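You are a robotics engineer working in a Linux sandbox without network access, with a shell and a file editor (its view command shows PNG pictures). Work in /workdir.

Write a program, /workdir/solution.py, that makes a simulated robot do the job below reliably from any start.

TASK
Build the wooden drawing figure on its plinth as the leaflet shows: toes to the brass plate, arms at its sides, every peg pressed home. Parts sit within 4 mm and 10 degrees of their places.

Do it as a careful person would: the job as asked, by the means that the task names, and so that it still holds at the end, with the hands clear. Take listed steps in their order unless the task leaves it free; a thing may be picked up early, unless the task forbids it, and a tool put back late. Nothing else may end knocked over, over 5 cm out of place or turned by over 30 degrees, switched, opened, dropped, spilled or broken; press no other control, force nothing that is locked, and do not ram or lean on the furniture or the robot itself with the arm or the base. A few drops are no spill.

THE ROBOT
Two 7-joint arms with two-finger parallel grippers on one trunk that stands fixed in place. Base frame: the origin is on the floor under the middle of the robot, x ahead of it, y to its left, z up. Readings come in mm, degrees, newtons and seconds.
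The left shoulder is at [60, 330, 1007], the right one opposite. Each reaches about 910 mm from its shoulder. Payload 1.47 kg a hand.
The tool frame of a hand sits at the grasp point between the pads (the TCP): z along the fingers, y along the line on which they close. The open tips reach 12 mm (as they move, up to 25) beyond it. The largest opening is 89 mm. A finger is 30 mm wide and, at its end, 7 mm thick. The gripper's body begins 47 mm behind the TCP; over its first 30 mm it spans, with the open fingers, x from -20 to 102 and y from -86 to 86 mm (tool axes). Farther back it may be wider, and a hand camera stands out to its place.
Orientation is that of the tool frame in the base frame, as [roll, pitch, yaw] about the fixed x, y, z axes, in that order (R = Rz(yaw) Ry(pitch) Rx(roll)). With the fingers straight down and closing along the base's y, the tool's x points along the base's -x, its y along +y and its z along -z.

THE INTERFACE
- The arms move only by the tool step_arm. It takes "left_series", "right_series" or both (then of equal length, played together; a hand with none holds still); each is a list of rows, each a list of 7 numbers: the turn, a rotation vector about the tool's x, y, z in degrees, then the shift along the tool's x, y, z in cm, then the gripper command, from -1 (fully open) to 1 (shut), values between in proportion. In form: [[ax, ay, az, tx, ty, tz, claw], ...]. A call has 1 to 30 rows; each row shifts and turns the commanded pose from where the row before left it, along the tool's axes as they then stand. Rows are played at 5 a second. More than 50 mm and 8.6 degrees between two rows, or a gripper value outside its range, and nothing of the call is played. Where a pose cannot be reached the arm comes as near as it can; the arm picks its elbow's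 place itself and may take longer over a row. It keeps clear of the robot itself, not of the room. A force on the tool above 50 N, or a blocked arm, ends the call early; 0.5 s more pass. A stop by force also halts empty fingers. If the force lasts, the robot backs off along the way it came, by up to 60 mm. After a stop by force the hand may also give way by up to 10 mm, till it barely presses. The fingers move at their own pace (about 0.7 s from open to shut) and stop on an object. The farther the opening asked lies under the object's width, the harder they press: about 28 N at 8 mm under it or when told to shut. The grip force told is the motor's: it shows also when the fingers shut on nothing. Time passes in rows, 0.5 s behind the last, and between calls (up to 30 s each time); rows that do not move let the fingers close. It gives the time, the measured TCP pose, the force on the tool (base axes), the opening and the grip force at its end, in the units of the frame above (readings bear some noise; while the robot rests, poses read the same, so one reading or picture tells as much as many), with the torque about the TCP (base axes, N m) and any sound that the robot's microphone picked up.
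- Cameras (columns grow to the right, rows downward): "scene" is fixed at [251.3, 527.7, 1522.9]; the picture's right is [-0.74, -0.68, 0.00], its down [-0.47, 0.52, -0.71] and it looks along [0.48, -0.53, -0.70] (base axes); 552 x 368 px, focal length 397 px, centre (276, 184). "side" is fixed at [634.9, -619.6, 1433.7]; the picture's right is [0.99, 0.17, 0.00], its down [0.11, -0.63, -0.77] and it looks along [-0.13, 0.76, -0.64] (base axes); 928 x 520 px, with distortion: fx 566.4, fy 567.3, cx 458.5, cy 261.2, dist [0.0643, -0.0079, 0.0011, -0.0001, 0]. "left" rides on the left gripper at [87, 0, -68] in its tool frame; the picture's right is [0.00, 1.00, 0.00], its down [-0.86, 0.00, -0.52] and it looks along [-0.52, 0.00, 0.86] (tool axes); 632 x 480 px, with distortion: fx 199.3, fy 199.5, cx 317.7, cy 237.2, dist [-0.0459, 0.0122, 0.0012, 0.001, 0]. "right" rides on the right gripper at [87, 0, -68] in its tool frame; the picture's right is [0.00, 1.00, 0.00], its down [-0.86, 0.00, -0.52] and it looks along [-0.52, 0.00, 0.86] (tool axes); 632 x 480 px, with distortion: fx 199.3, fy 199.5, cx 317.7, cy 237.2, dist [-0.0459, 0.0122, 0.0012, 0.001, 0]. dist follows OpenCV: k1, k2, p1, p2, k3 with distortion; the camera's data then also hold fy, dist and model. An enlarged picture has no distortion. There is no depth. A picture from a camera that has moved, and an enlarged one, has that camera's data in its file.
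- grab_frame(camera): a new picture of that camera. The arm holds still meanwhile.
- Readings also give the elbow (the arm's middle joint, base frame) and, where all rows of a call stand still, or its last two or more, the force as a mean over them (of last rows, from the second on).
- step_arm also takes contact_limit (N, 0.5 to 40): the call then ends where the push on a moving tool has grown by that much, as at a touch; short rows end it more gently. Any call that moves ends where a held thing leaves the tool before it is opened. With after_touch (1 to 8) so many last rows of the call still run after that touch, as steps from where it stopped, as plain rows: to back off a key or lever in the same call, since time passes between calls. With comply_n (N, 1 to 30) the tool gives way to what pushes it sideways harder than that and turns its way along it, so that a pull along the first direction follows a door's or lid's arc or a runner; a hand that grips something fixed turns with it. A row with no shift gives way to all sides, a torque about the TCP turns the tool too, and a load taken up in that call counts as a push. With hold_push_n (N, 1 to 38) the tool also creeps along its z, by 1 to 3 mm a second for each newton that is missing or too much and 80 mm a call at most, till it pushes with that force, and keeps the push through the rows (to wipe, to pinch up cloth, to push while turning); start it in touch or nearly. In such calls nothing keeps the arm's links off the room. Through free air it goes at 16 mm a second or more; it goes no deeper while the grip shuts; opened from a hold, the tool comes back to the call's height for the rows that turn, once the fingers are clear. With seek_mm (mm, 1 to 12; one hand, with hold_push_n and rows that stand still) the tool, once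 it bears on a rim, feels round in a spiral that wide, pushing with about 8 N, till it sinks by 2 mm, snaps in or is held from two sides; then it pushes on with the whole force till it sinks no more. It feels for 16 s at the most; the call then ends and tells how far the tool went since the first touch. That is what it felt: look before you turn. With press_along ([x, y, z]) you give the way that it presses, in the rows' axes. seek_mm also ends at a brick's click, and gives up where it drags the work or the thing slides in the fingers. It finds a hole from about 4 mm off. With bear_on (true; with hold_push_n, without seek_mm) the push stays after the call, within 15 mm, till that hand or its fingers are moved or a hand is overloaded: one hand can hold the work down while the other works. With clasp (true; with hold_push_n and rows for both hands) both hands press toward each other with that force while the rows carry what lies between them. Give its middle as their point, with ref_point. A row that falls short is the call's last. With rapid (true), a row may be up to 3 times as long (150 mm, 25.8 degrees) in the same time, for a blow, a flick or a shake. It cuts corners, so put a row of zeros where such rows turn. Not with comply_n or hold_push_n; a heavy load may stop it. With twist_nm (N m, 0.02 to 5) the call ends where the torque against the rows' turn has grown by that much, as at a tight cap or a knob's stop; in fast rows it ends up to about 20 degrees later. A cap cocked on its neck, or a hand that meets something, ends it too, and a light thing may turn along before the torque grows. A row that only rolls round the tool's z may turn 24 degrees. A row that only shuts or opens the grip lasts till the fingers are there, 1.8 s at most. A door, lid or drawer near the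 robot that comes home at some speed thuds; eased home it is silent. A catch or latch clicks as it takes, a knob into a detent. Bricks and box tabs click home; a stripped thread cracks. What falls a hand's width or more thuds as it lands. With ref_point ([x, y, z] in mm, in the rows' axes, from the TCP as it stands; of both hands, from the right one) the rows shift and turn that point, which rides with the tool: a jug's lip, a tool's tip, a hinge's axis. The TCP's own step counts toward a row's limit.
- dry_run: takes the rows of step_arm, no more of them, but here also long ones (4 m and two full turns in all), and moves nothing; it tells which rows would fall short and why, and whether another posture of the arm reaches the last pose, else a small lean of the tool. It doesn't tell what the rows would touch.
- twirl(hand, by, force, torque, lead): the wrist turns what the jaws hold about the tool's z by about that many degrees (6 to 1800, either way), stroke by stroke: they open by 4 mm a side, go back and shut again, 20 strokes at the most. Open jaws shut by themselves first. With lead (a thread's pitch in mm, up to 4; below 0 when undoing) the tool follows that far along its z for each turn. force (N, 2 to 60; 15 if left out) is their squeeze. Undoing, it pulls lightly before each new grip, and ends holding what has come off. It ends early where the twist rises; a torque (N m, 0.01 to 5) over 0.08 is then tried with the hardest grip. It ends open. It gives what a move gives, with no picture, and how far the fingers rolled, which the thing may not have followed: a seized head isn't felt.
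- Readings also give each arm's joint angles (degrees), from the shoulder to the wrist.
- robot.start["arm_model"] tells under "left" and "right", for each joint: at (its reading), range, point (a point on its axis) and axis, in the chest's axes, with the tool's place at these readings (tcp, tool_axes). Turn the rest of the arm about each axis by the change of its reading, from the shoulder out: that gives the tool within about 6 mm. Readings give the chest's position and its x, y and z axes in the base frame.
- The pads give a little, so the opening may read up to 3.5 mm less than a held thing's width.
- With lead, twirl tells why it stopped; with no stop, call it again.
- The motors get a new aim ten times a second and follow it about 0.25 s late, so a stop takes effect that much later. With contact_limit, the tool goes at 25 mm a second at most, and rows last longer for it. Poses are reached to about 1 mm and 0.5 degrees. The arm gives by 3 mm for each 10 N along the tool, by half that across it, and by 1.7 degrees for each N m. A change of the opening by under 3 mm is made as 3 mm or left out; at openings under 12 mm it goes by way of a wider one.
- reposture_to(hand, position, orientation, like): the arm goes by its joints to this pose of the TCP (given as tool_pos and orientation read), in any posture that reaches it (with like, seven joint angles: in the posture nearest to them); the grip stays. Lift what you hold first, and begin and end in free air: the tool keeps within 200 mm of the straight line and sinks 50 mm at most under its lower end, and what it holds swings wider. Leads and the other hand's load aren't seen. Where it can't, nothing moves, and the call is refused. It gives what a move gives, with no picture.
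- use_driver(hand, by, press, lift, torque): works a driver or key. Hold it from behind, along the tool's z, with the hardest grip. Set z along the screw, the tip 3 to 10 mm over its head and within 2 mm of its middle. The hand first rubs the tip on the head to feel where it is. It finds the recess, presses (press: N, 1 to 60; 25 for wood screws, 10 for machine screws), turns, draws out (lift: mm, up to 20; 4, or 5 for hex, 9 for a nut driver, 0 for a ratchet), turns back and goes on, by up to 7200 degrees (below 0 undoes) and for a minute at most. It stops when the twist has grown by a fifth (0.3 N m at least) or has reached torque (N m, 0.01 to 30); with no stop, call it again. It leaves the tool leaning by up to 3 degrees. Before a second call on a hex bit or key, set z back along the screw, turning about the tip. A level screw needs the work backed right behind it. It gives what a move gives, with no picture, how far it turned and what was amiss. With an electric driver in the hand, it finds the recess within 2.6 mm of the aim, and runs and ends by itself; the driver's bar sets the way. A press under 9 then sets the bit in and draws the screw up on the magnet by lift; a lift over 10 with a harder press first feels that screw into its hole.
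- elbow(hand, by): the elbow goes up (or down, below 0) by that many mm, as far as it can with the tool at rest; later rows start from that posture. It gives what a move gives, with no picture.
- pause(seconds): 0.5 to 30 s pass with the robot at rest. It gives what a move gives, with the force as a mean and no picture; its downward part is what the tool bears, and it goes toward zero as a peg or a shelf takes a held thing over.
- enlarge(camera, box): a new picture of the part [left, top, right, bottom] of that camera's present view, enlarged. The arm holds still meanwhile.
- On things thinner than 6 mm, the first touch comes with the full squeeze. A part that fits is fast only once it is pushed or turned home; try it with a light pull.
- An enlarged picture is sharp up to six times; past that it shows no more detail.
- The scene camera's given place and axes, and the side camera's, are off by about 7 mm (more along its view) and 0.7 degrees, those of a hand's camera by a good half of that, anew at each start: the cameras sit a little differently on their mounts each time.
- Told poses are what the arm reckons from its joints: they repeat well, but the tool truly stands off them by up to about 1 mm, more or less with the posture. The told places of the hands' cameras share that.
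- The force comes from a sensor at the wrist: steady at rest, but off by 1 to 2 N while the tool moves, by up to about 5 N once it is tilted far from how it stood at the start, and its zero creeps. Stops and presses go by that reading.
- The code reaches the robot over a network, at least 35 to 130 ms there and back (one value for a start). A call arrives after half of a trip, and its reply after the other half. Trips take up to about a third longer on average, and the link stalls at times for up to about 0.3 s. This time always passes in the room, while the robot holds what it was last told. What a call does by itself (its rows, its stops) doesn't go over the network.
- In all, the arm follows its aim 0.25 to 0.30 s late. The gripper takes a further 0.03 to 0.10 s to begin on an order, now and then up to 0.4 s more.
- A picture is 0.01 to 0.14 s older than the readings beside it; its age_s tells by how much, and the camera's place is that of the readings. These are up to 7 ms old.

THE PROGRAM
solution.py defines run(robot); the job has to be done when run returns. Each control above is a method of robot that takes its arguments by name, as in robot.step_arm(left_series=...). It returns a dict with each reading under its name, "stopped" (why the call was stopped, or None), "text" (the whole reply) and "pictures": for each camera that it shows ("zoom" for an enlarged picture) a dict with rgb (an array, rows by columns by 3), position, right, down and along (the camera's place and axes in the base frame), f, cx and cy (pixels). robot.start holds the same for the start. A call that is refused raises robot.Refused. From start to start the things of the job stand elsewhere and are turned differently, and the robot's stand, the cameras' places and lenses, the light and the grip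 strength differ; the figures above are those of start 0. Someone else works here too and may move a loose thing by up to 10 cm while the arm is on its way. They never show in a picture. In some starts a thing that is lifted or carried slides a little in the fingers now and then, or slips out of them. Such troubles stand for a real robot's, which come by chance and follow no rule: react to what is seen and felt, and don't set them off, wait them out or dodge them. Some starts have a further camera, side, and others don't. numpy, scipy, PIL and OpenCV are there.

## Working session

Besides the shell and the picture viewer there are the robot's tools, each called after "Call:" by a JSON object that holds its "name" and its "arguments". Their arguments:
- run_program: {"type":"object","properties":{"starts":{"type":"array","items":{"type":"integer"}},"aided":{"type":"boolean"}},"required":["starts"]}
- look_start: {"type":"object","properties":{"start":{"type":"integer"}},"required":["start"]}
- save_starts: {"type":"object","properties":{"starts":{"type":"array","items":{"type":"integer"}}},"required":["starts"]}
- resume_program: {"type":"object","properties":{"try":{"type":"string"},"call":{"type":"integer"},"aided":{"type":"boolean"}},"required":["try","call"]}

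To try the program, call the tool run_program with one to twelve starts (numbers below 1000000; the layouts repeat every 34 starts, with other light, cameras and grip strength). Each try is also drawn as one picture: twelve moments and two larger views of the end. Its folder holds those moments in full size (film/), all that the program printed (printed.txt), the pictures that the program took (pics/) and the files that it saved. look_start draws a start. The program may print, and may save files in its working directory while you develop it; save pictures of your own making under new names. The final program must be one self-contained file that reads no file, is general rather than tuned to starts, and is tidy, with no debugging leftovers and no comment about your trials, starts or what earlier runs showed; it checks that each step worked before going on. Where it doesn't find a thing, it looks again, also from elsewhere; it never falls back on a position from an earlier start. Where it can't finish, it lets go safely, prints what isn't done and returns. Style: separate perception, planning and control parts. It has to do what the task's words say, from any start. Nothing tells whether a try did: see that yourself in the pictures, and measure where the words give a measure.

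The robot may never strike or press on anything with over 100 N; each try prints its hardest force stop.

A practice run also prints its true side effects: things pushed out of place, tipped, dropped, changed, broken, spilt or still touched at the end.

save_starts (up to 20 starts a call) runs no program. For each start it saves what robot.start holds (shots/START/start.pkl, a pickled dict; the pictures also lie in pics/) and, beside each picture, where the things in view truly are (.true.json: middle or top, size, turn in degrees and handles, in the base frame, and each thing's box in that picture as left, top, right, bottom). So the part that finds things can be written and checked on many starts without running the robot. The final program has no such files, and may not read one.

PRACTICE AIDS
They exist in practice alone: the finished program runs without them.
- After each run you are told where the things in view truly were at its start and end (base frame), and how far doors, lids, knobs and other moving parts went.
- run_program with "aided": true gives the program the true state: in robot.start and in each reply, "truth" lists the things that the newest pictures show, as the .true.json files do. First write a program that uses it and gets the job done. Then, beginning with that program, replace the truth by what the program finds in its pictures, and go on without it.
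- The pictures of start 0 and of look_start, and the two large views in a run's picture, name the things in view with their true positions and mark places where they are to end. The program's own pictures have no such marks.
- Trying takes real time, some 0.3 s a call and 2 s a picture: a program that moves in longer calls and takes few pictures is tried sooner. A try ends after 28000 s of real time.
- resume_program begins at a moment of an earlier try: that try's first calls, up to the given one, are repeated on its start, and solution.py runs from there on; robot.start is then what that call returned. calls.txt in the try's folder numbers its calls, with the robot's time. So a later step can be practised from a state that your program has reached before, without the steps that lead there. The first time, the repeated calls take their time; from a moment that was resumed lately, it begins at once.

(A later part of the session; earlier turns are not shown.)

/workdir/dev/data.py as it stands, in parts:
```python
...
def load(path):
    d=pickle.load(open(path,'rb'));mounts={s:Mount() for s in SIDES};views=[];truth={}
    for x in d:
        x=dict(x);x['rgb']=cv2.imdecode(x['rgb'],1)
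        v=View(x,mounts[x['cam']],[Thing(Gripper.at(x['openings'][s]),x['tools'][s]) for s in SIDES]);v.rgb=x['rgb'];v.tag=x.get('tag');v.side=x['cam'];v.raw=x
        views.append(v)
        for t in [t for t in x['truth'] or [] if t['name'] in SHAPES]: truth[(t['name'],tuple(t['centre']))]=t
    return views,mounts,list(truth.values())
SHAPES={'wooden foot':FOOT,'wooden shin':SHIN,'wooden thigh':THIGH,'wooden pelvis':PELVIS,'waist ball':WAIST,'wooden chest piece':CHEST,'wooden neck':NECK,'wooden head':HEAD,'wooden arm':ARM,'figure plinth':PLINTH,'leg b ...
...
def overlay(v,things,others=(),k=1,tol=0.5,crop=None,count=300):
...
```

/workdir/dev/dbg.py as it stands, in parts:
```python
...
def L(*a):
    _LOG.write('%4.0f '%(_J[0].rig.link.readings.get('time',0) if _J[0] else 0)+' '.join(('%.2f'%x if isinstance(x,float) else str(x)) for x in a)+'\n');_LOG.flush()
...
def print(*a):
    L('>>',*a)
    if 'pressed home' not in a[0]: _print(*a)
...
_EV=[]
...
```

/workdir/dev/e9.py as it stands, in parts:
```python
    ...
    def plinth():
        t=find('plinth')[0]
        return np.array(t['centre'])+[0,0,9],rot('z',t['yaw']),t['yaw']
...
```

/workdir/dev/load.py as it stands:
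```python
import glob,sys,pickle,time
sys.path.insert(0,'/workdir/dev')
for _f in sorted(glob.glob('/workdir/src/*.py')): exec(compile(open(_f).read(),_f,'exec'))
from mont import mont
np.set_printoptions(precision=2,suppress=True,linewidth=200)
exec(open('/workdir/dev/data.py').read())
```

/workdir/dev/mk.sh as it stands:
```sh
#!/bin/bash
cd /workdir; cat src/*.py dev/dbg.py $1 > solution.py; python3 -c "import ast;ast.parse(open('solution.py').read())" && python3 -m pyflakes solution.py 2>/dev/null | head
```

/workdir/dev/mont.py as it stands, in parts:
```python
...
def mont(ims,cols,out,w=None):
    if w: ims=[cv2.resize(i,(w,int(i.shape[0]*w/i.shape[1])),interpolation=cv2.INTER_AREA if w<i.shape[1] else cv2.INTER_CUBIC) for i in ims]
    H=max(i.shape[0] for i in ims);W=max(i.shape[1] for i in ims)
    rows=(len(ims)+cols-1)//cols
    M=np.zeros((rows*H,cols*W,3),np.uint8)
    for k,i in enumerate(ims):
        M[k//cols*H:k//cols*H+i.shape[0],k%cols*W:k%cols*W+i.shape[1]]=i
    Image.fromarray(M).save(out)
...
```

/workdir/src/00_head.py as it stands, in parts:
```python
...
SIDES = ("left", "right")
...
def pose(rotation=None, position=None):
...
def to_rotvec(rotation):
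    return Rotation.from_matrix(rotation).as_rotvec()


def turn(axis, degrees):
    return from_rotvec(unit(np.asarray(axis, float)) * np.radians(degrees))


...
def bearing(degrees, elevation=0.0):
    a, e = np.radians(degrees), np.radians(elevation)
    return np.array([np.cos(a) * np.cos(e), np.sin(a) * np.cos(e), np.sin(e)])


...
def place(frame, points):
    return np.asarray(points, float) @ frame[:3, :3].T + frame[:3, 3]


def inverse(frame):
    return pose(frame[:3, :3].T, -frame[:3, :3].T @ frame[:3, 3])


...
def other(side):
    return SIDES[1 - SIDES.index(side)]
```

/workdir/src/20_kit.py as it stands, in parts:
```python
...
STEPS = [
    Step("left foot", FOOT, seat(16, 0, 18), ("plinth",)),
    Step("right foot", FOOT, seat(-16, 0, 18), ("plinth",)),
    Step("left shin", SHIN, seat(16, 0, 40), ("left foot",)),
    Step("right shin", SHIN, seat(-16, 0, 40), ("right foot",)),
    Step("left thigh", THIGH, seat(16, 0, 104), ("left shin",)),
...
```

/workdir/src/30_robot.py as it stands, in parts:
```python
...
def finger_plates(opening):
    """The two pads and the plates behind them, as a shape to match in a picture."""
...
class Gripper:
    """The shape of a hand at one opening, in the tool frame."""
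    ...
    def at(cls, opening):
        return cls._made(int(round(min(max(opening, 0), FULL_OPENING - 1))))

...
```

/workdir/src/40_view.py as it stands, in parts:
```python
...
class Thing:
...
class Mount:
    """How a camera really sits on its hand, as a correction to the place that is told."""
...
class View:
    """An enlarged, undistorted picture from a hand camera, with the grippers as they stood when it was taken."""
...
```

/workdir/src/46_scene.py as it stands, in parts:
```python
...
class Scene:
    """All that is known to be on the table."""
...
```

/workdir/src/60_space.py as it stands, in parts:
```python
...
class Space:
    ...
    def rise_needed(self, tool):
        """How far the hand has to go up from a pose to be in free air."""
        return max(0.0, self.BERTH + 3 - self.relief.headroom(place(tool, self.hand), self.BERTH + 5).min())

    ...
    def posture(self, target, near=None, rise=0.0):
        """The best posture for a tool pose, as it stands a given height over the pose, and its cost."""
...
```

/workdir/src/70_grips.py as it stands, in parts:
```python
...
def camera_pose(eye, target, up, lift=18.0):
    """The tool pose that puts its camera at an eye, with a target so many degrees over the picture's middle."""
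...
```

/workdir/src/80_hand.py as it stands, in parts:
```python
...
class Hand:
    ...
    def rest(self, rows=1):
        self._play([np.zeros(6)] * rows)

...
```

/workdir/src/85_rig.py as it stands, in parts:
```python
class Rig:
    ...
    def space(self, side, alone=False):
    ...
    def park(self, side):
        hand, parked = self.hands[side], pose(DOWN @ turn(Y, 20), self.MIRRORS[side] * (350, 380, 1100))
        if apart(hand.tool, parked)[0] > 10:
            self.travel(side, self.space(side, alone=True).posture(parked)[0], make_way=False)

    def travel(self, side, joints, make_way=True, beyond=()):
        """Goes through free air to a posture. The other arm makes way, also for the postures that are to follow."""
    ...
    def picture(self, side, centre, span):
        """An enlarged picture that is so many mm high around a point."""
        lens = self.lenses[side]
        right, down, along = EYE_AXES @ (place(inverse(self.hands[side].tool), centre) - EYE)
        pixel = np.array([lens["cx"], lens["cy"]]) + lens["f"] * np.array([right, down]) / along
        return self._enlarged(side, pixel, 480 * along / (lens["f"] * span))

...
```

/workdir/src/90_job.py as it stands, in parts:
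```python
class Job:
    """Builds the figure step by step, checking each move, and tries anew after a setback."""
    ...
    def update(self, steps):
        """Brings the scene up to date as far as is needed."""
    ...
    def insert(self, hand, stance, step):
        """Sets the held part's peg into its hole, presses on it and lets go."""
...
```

```bash
cd /workdir/runs/023_start14; cut -c1-200 log.txt; ls ov | tr '\n' ' '; grep -n -i "repos" calls.txt | tail -3 | cut -c1-250; cat /workdir/dev/mont.py
```

```text
  52 surveyed cpu 8 missing [] plinth [608.9 -38.4] -165.3 leaflet [832. 180.] -90
  52 PLAN foot lean 1 [551. 228. 763.] left direct cost 2.70 w 16.10 open 32.10 tilt 15 cpu 1
  68 recheck foot 0.76 [ 0.4 -0.4  0.2] [0.4 0.  0.5] v 10
  74 creep left [ 0.3 -1.   0.5] F [-0.2 -0.3  0. ] 
  75 shut left 17.20
  78 held foot 0.78 [-1.  -0.7 -0. ] [ 3.  -0.3 -0.5] v [11]
  78 placing ('left', 1.6, array([ 0. , -0.3, -1. ]))
  84 creep left [ 0.9  1.5 -0.1] F [-0.1  0.   0. ] 
  91 held foot 0.66 [ 1.6 -0.4 -1.7] [ 1.2 -1.8 -0.2] v [12, 13]
  91 figure [-0.2  0.6 -0.2] [-0.1 -0.  -0.1] ['0.50', '0.76'] dev [-0.2  0.6 -0.2] [-0.1 -0.  -0.1] v [12, 13] cam [-0.8 -1.1  1. ]
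  93 creep left [ 0.3 -0.2 -0.5] F [0.1 0.4 0. ] 
  93 held foot 0.70 [ 1.   0.6 -1.6] [-0.1 -1.  -0.3] v [14, 15]
  93 figure [ 0.1 -0.1  0.2] [-0. -0.  0.] ['0.38', '0.71'] dev [ 0.1 -0.1  0.2] [-0. -0.  0.] v [14, 15] cam [-0.8 -0.4  0.1]
  97 creep left [ 0.  -0.4  1.6] F [ 1.3 -1.6  1.6] 
 101    ! step_arm heard: snap 
 102 press True 6.2:6 6.0:10 5.9:14 4.4:16* 4.4:1 lat 2.7 [ 0.3 -0.6]
 105 figure [-3.1  6.3  3.5] [0.5 0.3 1.3] ['0.51', '0.48'] dev [ 0.1  0.1 -0.6] [0.6 0.3 1.2] v [16] cam [0. 0. 0.]
 105 >> right foot: pressed home
 105 PLAN foot lean 1 [546. 148. 763.] left direct cost 4.12 w 16.10 open 32.10 tilt 45 cpu 0
 119 recheck foot 0.80 [ 0.1 -0.1  1.1] [0.6 0.8 0.2] v 17
 124 creep left [ 0.4 -1.2 -1.2] F [ 0.2 -0.7  0.7] 
 125 shut left 14.10
 128 held foot 0.70 [-2.2 -0.2 -0.8] [ 1.  -3.3 -0.1] v [18]
 128 placing ('left', 1.6, array([ 0.2, -0.7, -0.7]))
 131 >> foot: the left arm refused a posture: it found no way there; nothing moved
 131 LAY
 138 creep left [ 0.3 -0.9 -0.2] F [ 0.2  0.1 -0.6] 
 153   match foot 0.78 [593. 346. 756.] [587. 346. 752.] lean 16 [19, 20]
 153 PLAN foot lean 16 [587. 346. 752.] left direct cost 4.69 w 16.10 open 32.10 tilt 16 cpu 0
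 158 recheck foot 0.74 [-0.   0.3 -0.3] [0.4 0.3 0.8] v 21
 162 creep left [ 0.4 -0.5  0.1] F [0.5 0.  0.2] 
 163 shut left 13.60
 166 held foot 0.64 [-0.5  0.4  0.1] [-1.3 -1.6  2.1] v [22]
 166 placing ('left', 1.6, array([-0., -0., -1.]))
 174 creep left [-1.1 -0.1  0.2] F [ 0.3  0.  -0.1] 
 181 held foot 0.48 [ 0.1  0.  -0.4] [-0.3  0.2 -1.1] v [23, 24]
 181 figure [-0.1 -0.5  0.9] [-3.1 -0.2 10.8] ['0.16', '0.18', '0.51'] dev [ 0.1  0.7 -0.7] [-2.6  0.1  9.3] v [23, 24] cam [ 2.4 -0.5  0.1]
 181 >> foot: the figure is not where it was seen
 183 LAY
 202 creep left [-0.4 -1.5  0.3] F [ 0.2 -0.2 -0.5] stopped in row 8 (left hand): the force on the tool changed by as much as was asked; the commanded pose now lies on the row's line, as far along as 
 266   match foot 0.27 [ 480. -540.  779.] [ 488. -531.  779.] lean 117 [33, 34]
 276   match foot 0.22 [ 472. -553.  765.] [ 469. -543.  758.] lean 120 [35, 36]
 289   match foot 0.80 [583. 348. 747.] [584. 347. 748.] lean 94 [37, 38]
 289 surveyed cpu 8 missing [] plinth [609.  -38.2] -165.3 leaflet [832. 180.] -90
 289 PLAN foot lean 94 [584. 347. 748.] left HANDOVER cost 13.93 w 8.30 open 24.30 tilt 5 cpu 0
 298 recheck foot 0.77 [-0.2 -0.   0.1] [-2.2 -2.2  0.5] v 39
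 302 creep left [-1.  -0.7 -0.6] F [-0.1  0.2  0.5] 
 303 shut left 8.40
 306 held foot 0.60 [-0.6  0.1 -0.6] [ 0.4 -0.6 -0.1] v [40]
 306 placing None
 306 >> foot: it can't be placed from this grip
 306 LAY
 310 creep left [-0.   1.   0.5] F [-0.1  0.   0. ] 
 316 >> Not done: left foot, left shin, right shin, left thigh, right thigh, pelvis, waist ball, chest, neck, left arm, right arm, head.
 316 real 189 cpu 29
010.jpg 011.jpg 012.jpg 013.jpg 014.jpg 015.jpg 016.jpg 017.jpg 018.jpg 019.jpg 020.jpg 021.jpg 022.jpg 023.jpg 024.jpg 033.jpg 034.jpg 035.jpg 036.jpg 037.jpg 038.jpg 039.jpg 040.jpg 206:206 307.6 s reposture_to
211:211 314.8 s reposture_to
212:212 316.5 s reposture_to
import sys,pickle,numpy as np,cv2
from PIL import Image
def mont(ims,cols,out,w=None):
    if w: ims=[cv2.resize(i,(w,int(i.shape[0]*w/i.shape[1])),interpolation=cv2.INTER_AREA if w<i.shape[1] else cv2.INTER_CUBIC) for i in ims]
    H=max(i.shape[0] for i in ims);W=max(i.shape[1] for i in ims)
    rows=(len(ims)+cols-1)//cols
    M=np.zeros((rows*H,cols*W,3),np.uint8)
    for k,i in enumerate(ims):
        M[k//cols*H:k//cols*H+i.shape[0],k%cols*W:k%cols*W+i.shape[1]]=i
    Image.fromarray(M).save(out)
if __name__=='__main__':
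    ims=[]
    for s in range(34):
        st=pickle.load(open(f'/workdir/shots/{s}/start.pkl','rb'))
        i=st['pictures']['scene']['rgb'].copy()
        cv2.putText(i,str(s),(5,30),0,1,(255,0,0),2)
        ims.append(i)
    mont(ims[:16],4,'/workdir/pics/m0.png',440)
    mont(ims[16:],4,'/workdir/pics/m1.png',440)
```

```bash
cd /workdir; cat > dev/ov.py <<'E'
import sys,glob,cv2,numpy as np
sys.path.insert(0,'/workdir/dev')
from mont import mont
d=sorted(glob.glob('/workdir/runs/%s*'%sys.argv[1]))[-1];ims=[]
for n in sys.argv[2:]:
    im=cv2.imread('%s/ov/%03d.jpg'%(d,int(n)))
    if im is not None: ims.append(im[...,::-1])
mont(ims,min(3,len(ims)) if len(ims)!=4 else 2,'/tmp/o.png',None if len(ims)<5 else 520)
E
python3 dev/ov.py 023 11 12 13 14 15 16 23 24 40
```

```text
(no output)
```

View /tmp/o.png

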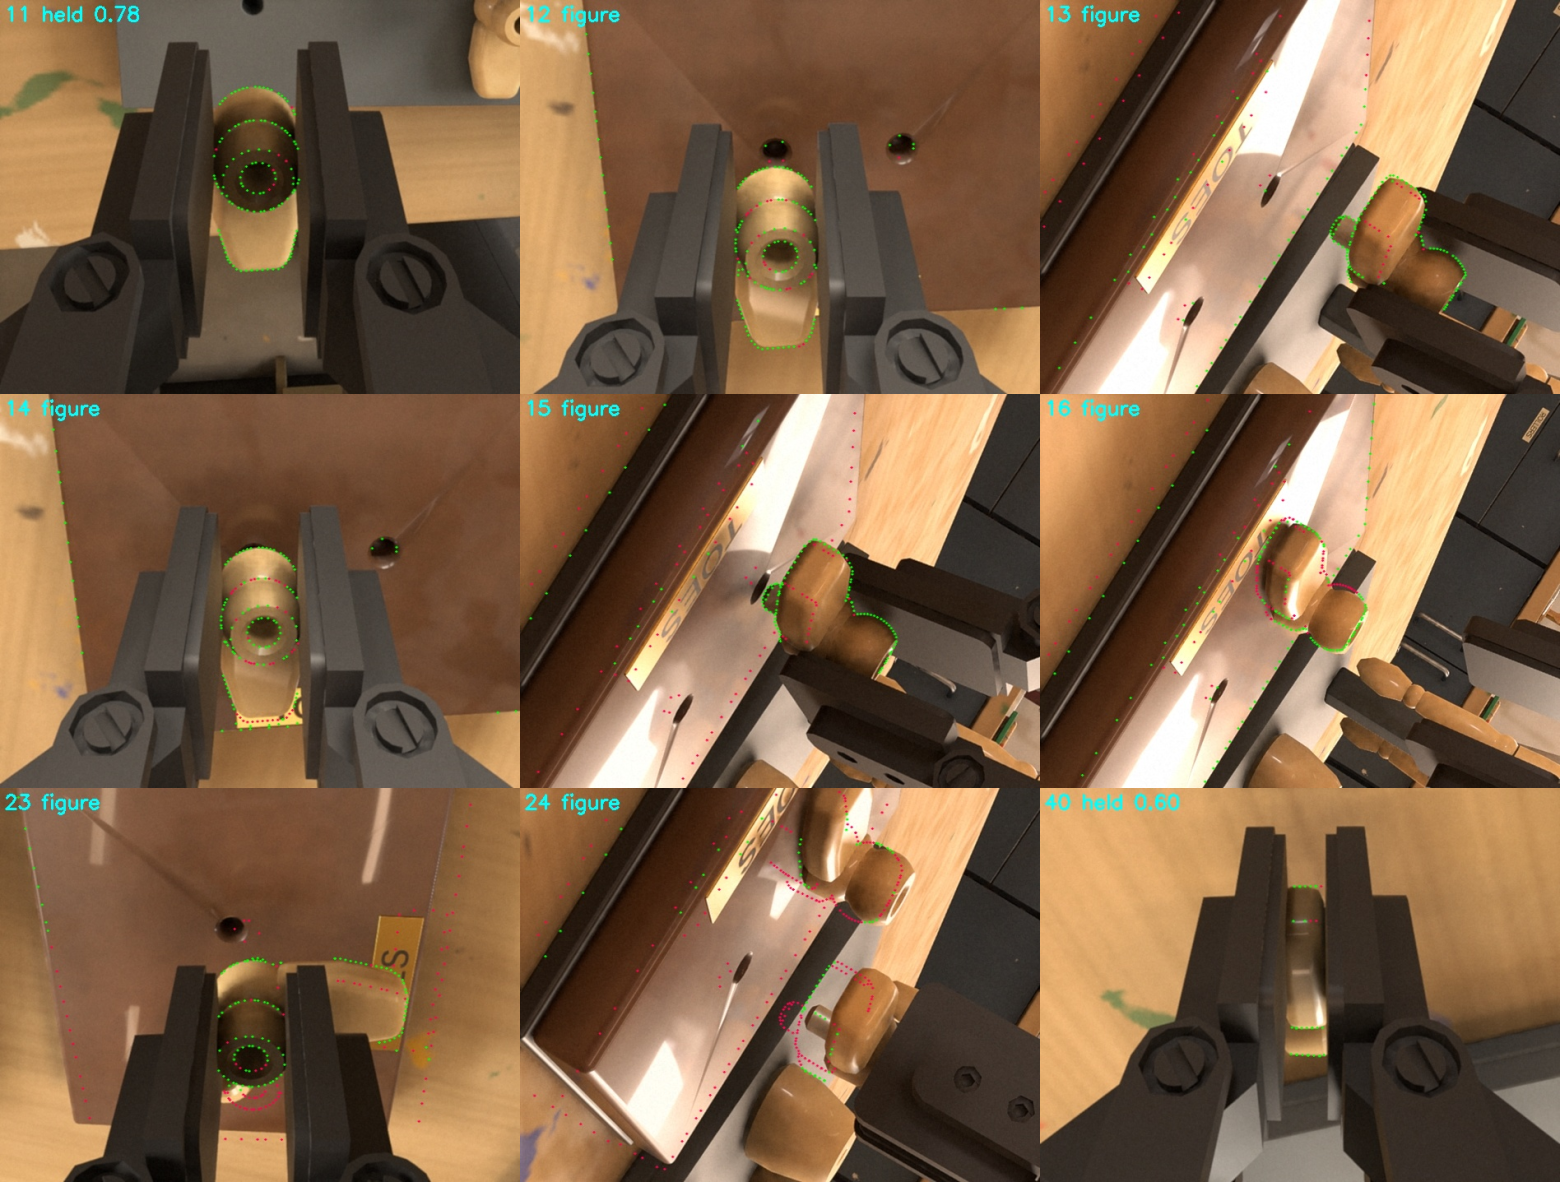

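```bash
cd /workdir; cat >> dev/data.py <<'E'
BY={s.name:s for s in SHAPES.values()}
def rundump(pat):
    d=pickle.load(open(sorted(glob.glob('/workdir/runs/%s*/dump.pkl'%pat))[-1],'rb'));mounts={s:Mount(d['mounts'][s].copy()) for s in SIDES}
    def view(n):
        x=dict(d['views'][n]);x['rgb']=cv2.imdecode(x['rgb'],1)
        v=View(x,mounts[x['cam']],[Thing(Gripper.at(x['openings'][s]),x['tools'][s]) for s in SIDES]);v.rgb=x['rgb'];v.side=x['cam'];v.raw=x;v.n=n;return v
    return d,mounts,view
def undump(sd):
    T=[Thing(BY[n],p.copy()) for n,p,_ in sd['things']];k=len(sd['figure'])
    sc=Scene(T[0],T[k:k+2],T[-1])
    for name,t in zip(sd['figure'][1:],T[1:k]):
        t.base=T[0];t.seat=[s for s in STEPS if s.name==name][0].seat;sc.figure[name]=t
    sc.loose=T[k+2:-1]
    for t,(_,_,seated) in zip(sc.loose,sd['things'][k+2:-1]):
        if seated: t.base=min(sc.boards,key=lambda b:np.linalg.norm(b.middle-t.middle));t.seat=inverse(t.base.pose)@t.pose
    return sc
def corr(T): return np.r_[T[:3,3],np.degrees(to_rotvec(T[:3,:3]))]
E
cat > dev/c5.py <<'E'
exec(open('dev/load.py').read())
d,mounts,view=rundump('023');print({s:corr(m.correction) for s,m in mounts.items()})
sc=undump([e for e in d['events'] if e[0]=='survey'][0][-1])
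F=[view(8),view(9)];fp=[(Thing(finger_plates(v.raw['openings'][v.side]),v.raw['tools'][v.side]),v) for v in F]
ims=[overlay(v,[t]) for t,v in fp]
for n in (13,24):
    v=view(n);x=v.raw;T=x['tools'][v.side];print(n,x.get('age_s'),place(inverse(T),x['position']),(T[:3,:3].T@v.told[:3,:3]).T.round(3).tolist(),x['f'],x['cx'],x['cy'])
    ims.append(overlay(v,[sc.plinth,Thing(finger_plates(x['openings']['left']),x['tools']['left'])],count=900))
mont(ims,2,'/tmp/o.png')
E
python3 dev/c5.py
```

```text
{'left': array([ 2.08,  3.24,  3.54, -0.03, -0.41,  0.23]), 'right': array([-3.48, -1.02, -1.56, -0.05,  0.45, -0.08])}
13 0.02 [ 87.25   0.65 -68.02] [[-0.002, 1.0, -0.001], [-0.856, -0.002, -0.517], [-0.518, -0.0, 0.856]] 1166.6 315.9 620.2
24 0.031 [ 87.22   1.02 -67.62] [[-0.001, 1.0, -0.001], [-0.855, -0.001, -0.518], [-0.518, 0.0, 0.855]] 1166.6 314.1 623.2
```

View /tmp/o.png

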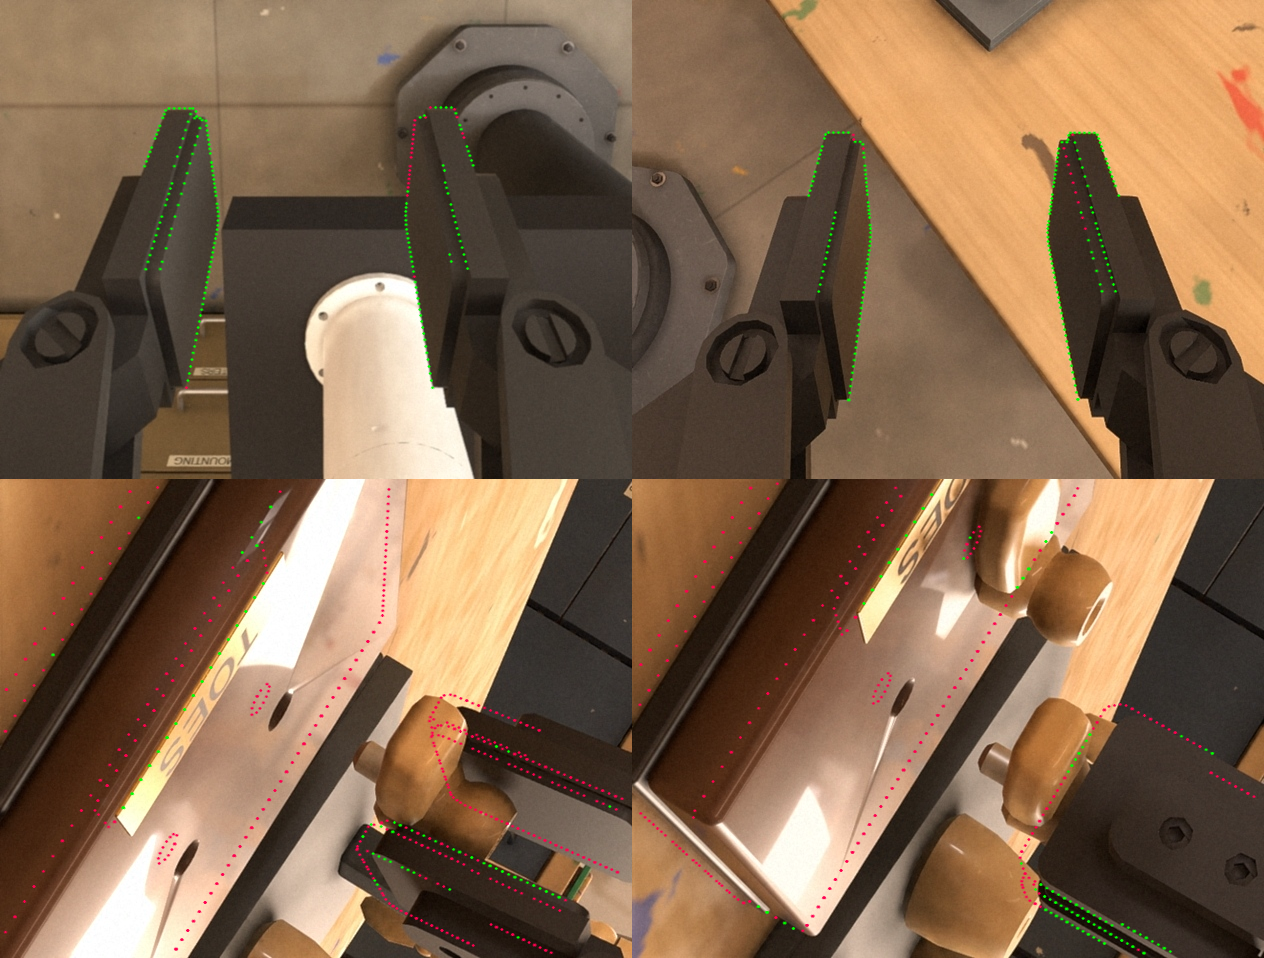

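```bash
cd /workdir; cat > dev/x3.py <<'E'
def _run(J):
    J.update(STEPS[:2]);rig=J.rig;c=J.scene.plinth.pose[:3,3]+18*Z
    for side,az in (('right',-150),('left',150)):
        rig.park(other(side))
        for el,dist in ((15,190),(45,190),(75,190)):
            for roll in range(0,360,60):
                d=bearing(az,el);T=camera_pose(c+dist*d,c,turn(d,roll)@Z);sp=rig.space(side)
                q=None if sp.rise_needed(T) else sp.posture(T,J.hands[side].joints)[0]
                if q is None: continue
                try: rig.travel(side,q)
                except Setback as e: L(e);continue
                J.hands[side].rest();v=rig.picture(side,c,130);_EV.append(('cal',v.n,side,el,roll,J.hands[side].joints))
Job.run=_run
E
dev/mk.sh dev/x3.py
```

```text
(no output)
```

Call:
{"name": "run_program", "arguments": {"starts": [14], "aided": true}}

```text
start 14: the program ran to its end; ended at 170 s after 125 calls; force stops 0; side effects: none; picture: runs/024_start14/film.png
truly, at the start (base frame, mm): figure plinth middle [609.0, -38.0, 749.0], turned -165.0 degrees; wooden pelvis middle [625.0, -173.0, 770.0], turned -86.0 degrees; wooden arm middle [691.0, -178.0, 840.0], turned 94.0 degrees; wooden arm middle [696.0, -237.0, 840.0], turned -86.0 degrees; wooden foot middle [551.0, 227.0, 764.0], turned -94.0 degrees; wooden shin middle [610.0, 223.0, 785.0], turned -94.0 degrees; wooden thigh middle [665.0, 220.0, 786.0], turned -94.0 degrees; wooden foot middle [546.0, 147.0, 764.0], turned -94.0 degrees; wooden shin middle [660.0, 140.0, 785.0], turned -94.0 degrees; wooden thigh middle [605.0, 143.0, 786.0], turned -94.0 degrees; waist ball middle [566.0, -162.0, 763.0], turned -86.0 degrees; wooden chest piece middle [631.0,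 -257.0, 784.0], turned -86.0 degrees; wooden neck middle [570.0, -217.0, 760.0], turned -86.0 degrees; wooden head middle [574.0, -272.0, 771.0], turned -86.0 degrees; leg board middle [607.0, 183.0, 748.0], turned -94.0 degrees; figure leaflet middle [832.0, 180.0, 873.0], turned -90.0 degrees
truly, at the end (base frame, mm): figure plinth middle [609.0, -38.0, 749.0], turned -165.0 degrees; wooden pelvis middle [625.0, -173.0, 770.0], turned -86.0 degrees; wooden arm middle [691.0, -178.0, 840.0], turned 94.0 degrees; wooden arm middle [696.0, -237.0, 840.0], turned -86.0 degrees; wooden foot middle [551.0, 227.0, 764.0], turned -94.0 degrees; wooden shin middle [610.0, 223.0, 785.0], turned -94.0 degrees; wooden thigh middle [665.0, 220.0, 786.0], turned -94.0 degrees; wooden foot middle [546.0, 147.0, 764.0], turned -94.0 degrees; wooden shin middle [660.0, 140.0, 785.0], turned -94.0 degrees; wooden thigh middle [605.0, 143.0, 786.0], turned -94.0 degrees; waist ball middle [566.0, -162.0, 763.0], turned -86.0 degrees; wooden chest piece middle [631.0, -257.0, 784.0], turned -86.0 degrees; wooden neck middle [570.0, -217.0, 760.0], turned -86.0 degrees; wooden head middle [574.0, -272.0, 771.0], turned -86.0 degrees; leg board middle [607.0, 183.0, 748.0], turned -94.0 degrees; figure leaflet middle [832.0, 180.0, 873.0], turned -90.0 degrees
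```

```bash
cd /workdir; ls; wc -l src/*.py; ls dev; ls runs | tail -5; cat dev/mk.sh
```

```text
dev
pics
runs
shots
solution.py
src
start0
    95 src/00_head.py
   132 src/10_shapes.py
   100 src/20_kit.py
   174 src/30_robot.py
   104 src/40_view.py
   161 src/42_fit.py
   198 src/44_search.py
   198 src/46_scene.py
   147 src/60_space.py
   399 src/70_grips.py
   140 src/80_hand.py
   117 src/85_rig.py
   367 src/90_job.py
  2332 total
base.py
c1.py
c2.py
c3.py
c5.py
calib.py
ctl0.py
data.py
dbg.py
e1.py
e10.py
e11.py
e2.py
e3.py
e4.py
e5.py
e6.py
e7.py
e8.py
e9.py
fitc.py
g1.py
kin.py
kin0.py
lib.py
load.py
ly.py
lying.pkl
mk.sh
mont.py
ov.py
p1.py
p2.py
p3.py
rect.py
scenes.pkl
summ.py
t1.py
t2.py
t3.py
t4.py
t5.py
t6.py
truth.py
x1.py
x2.py
x3.py
022_start41
022_start42
022_start43
023_start14
024_start14
#!/bin/bash
cd /workdir; cat src/*.py dev/dbg.py $1 > solution.py; python3 -c "import ast;ast.parse(open('solution.py').read())" && python3 -m pyflakes solution.py 2>/dev/null | head
```

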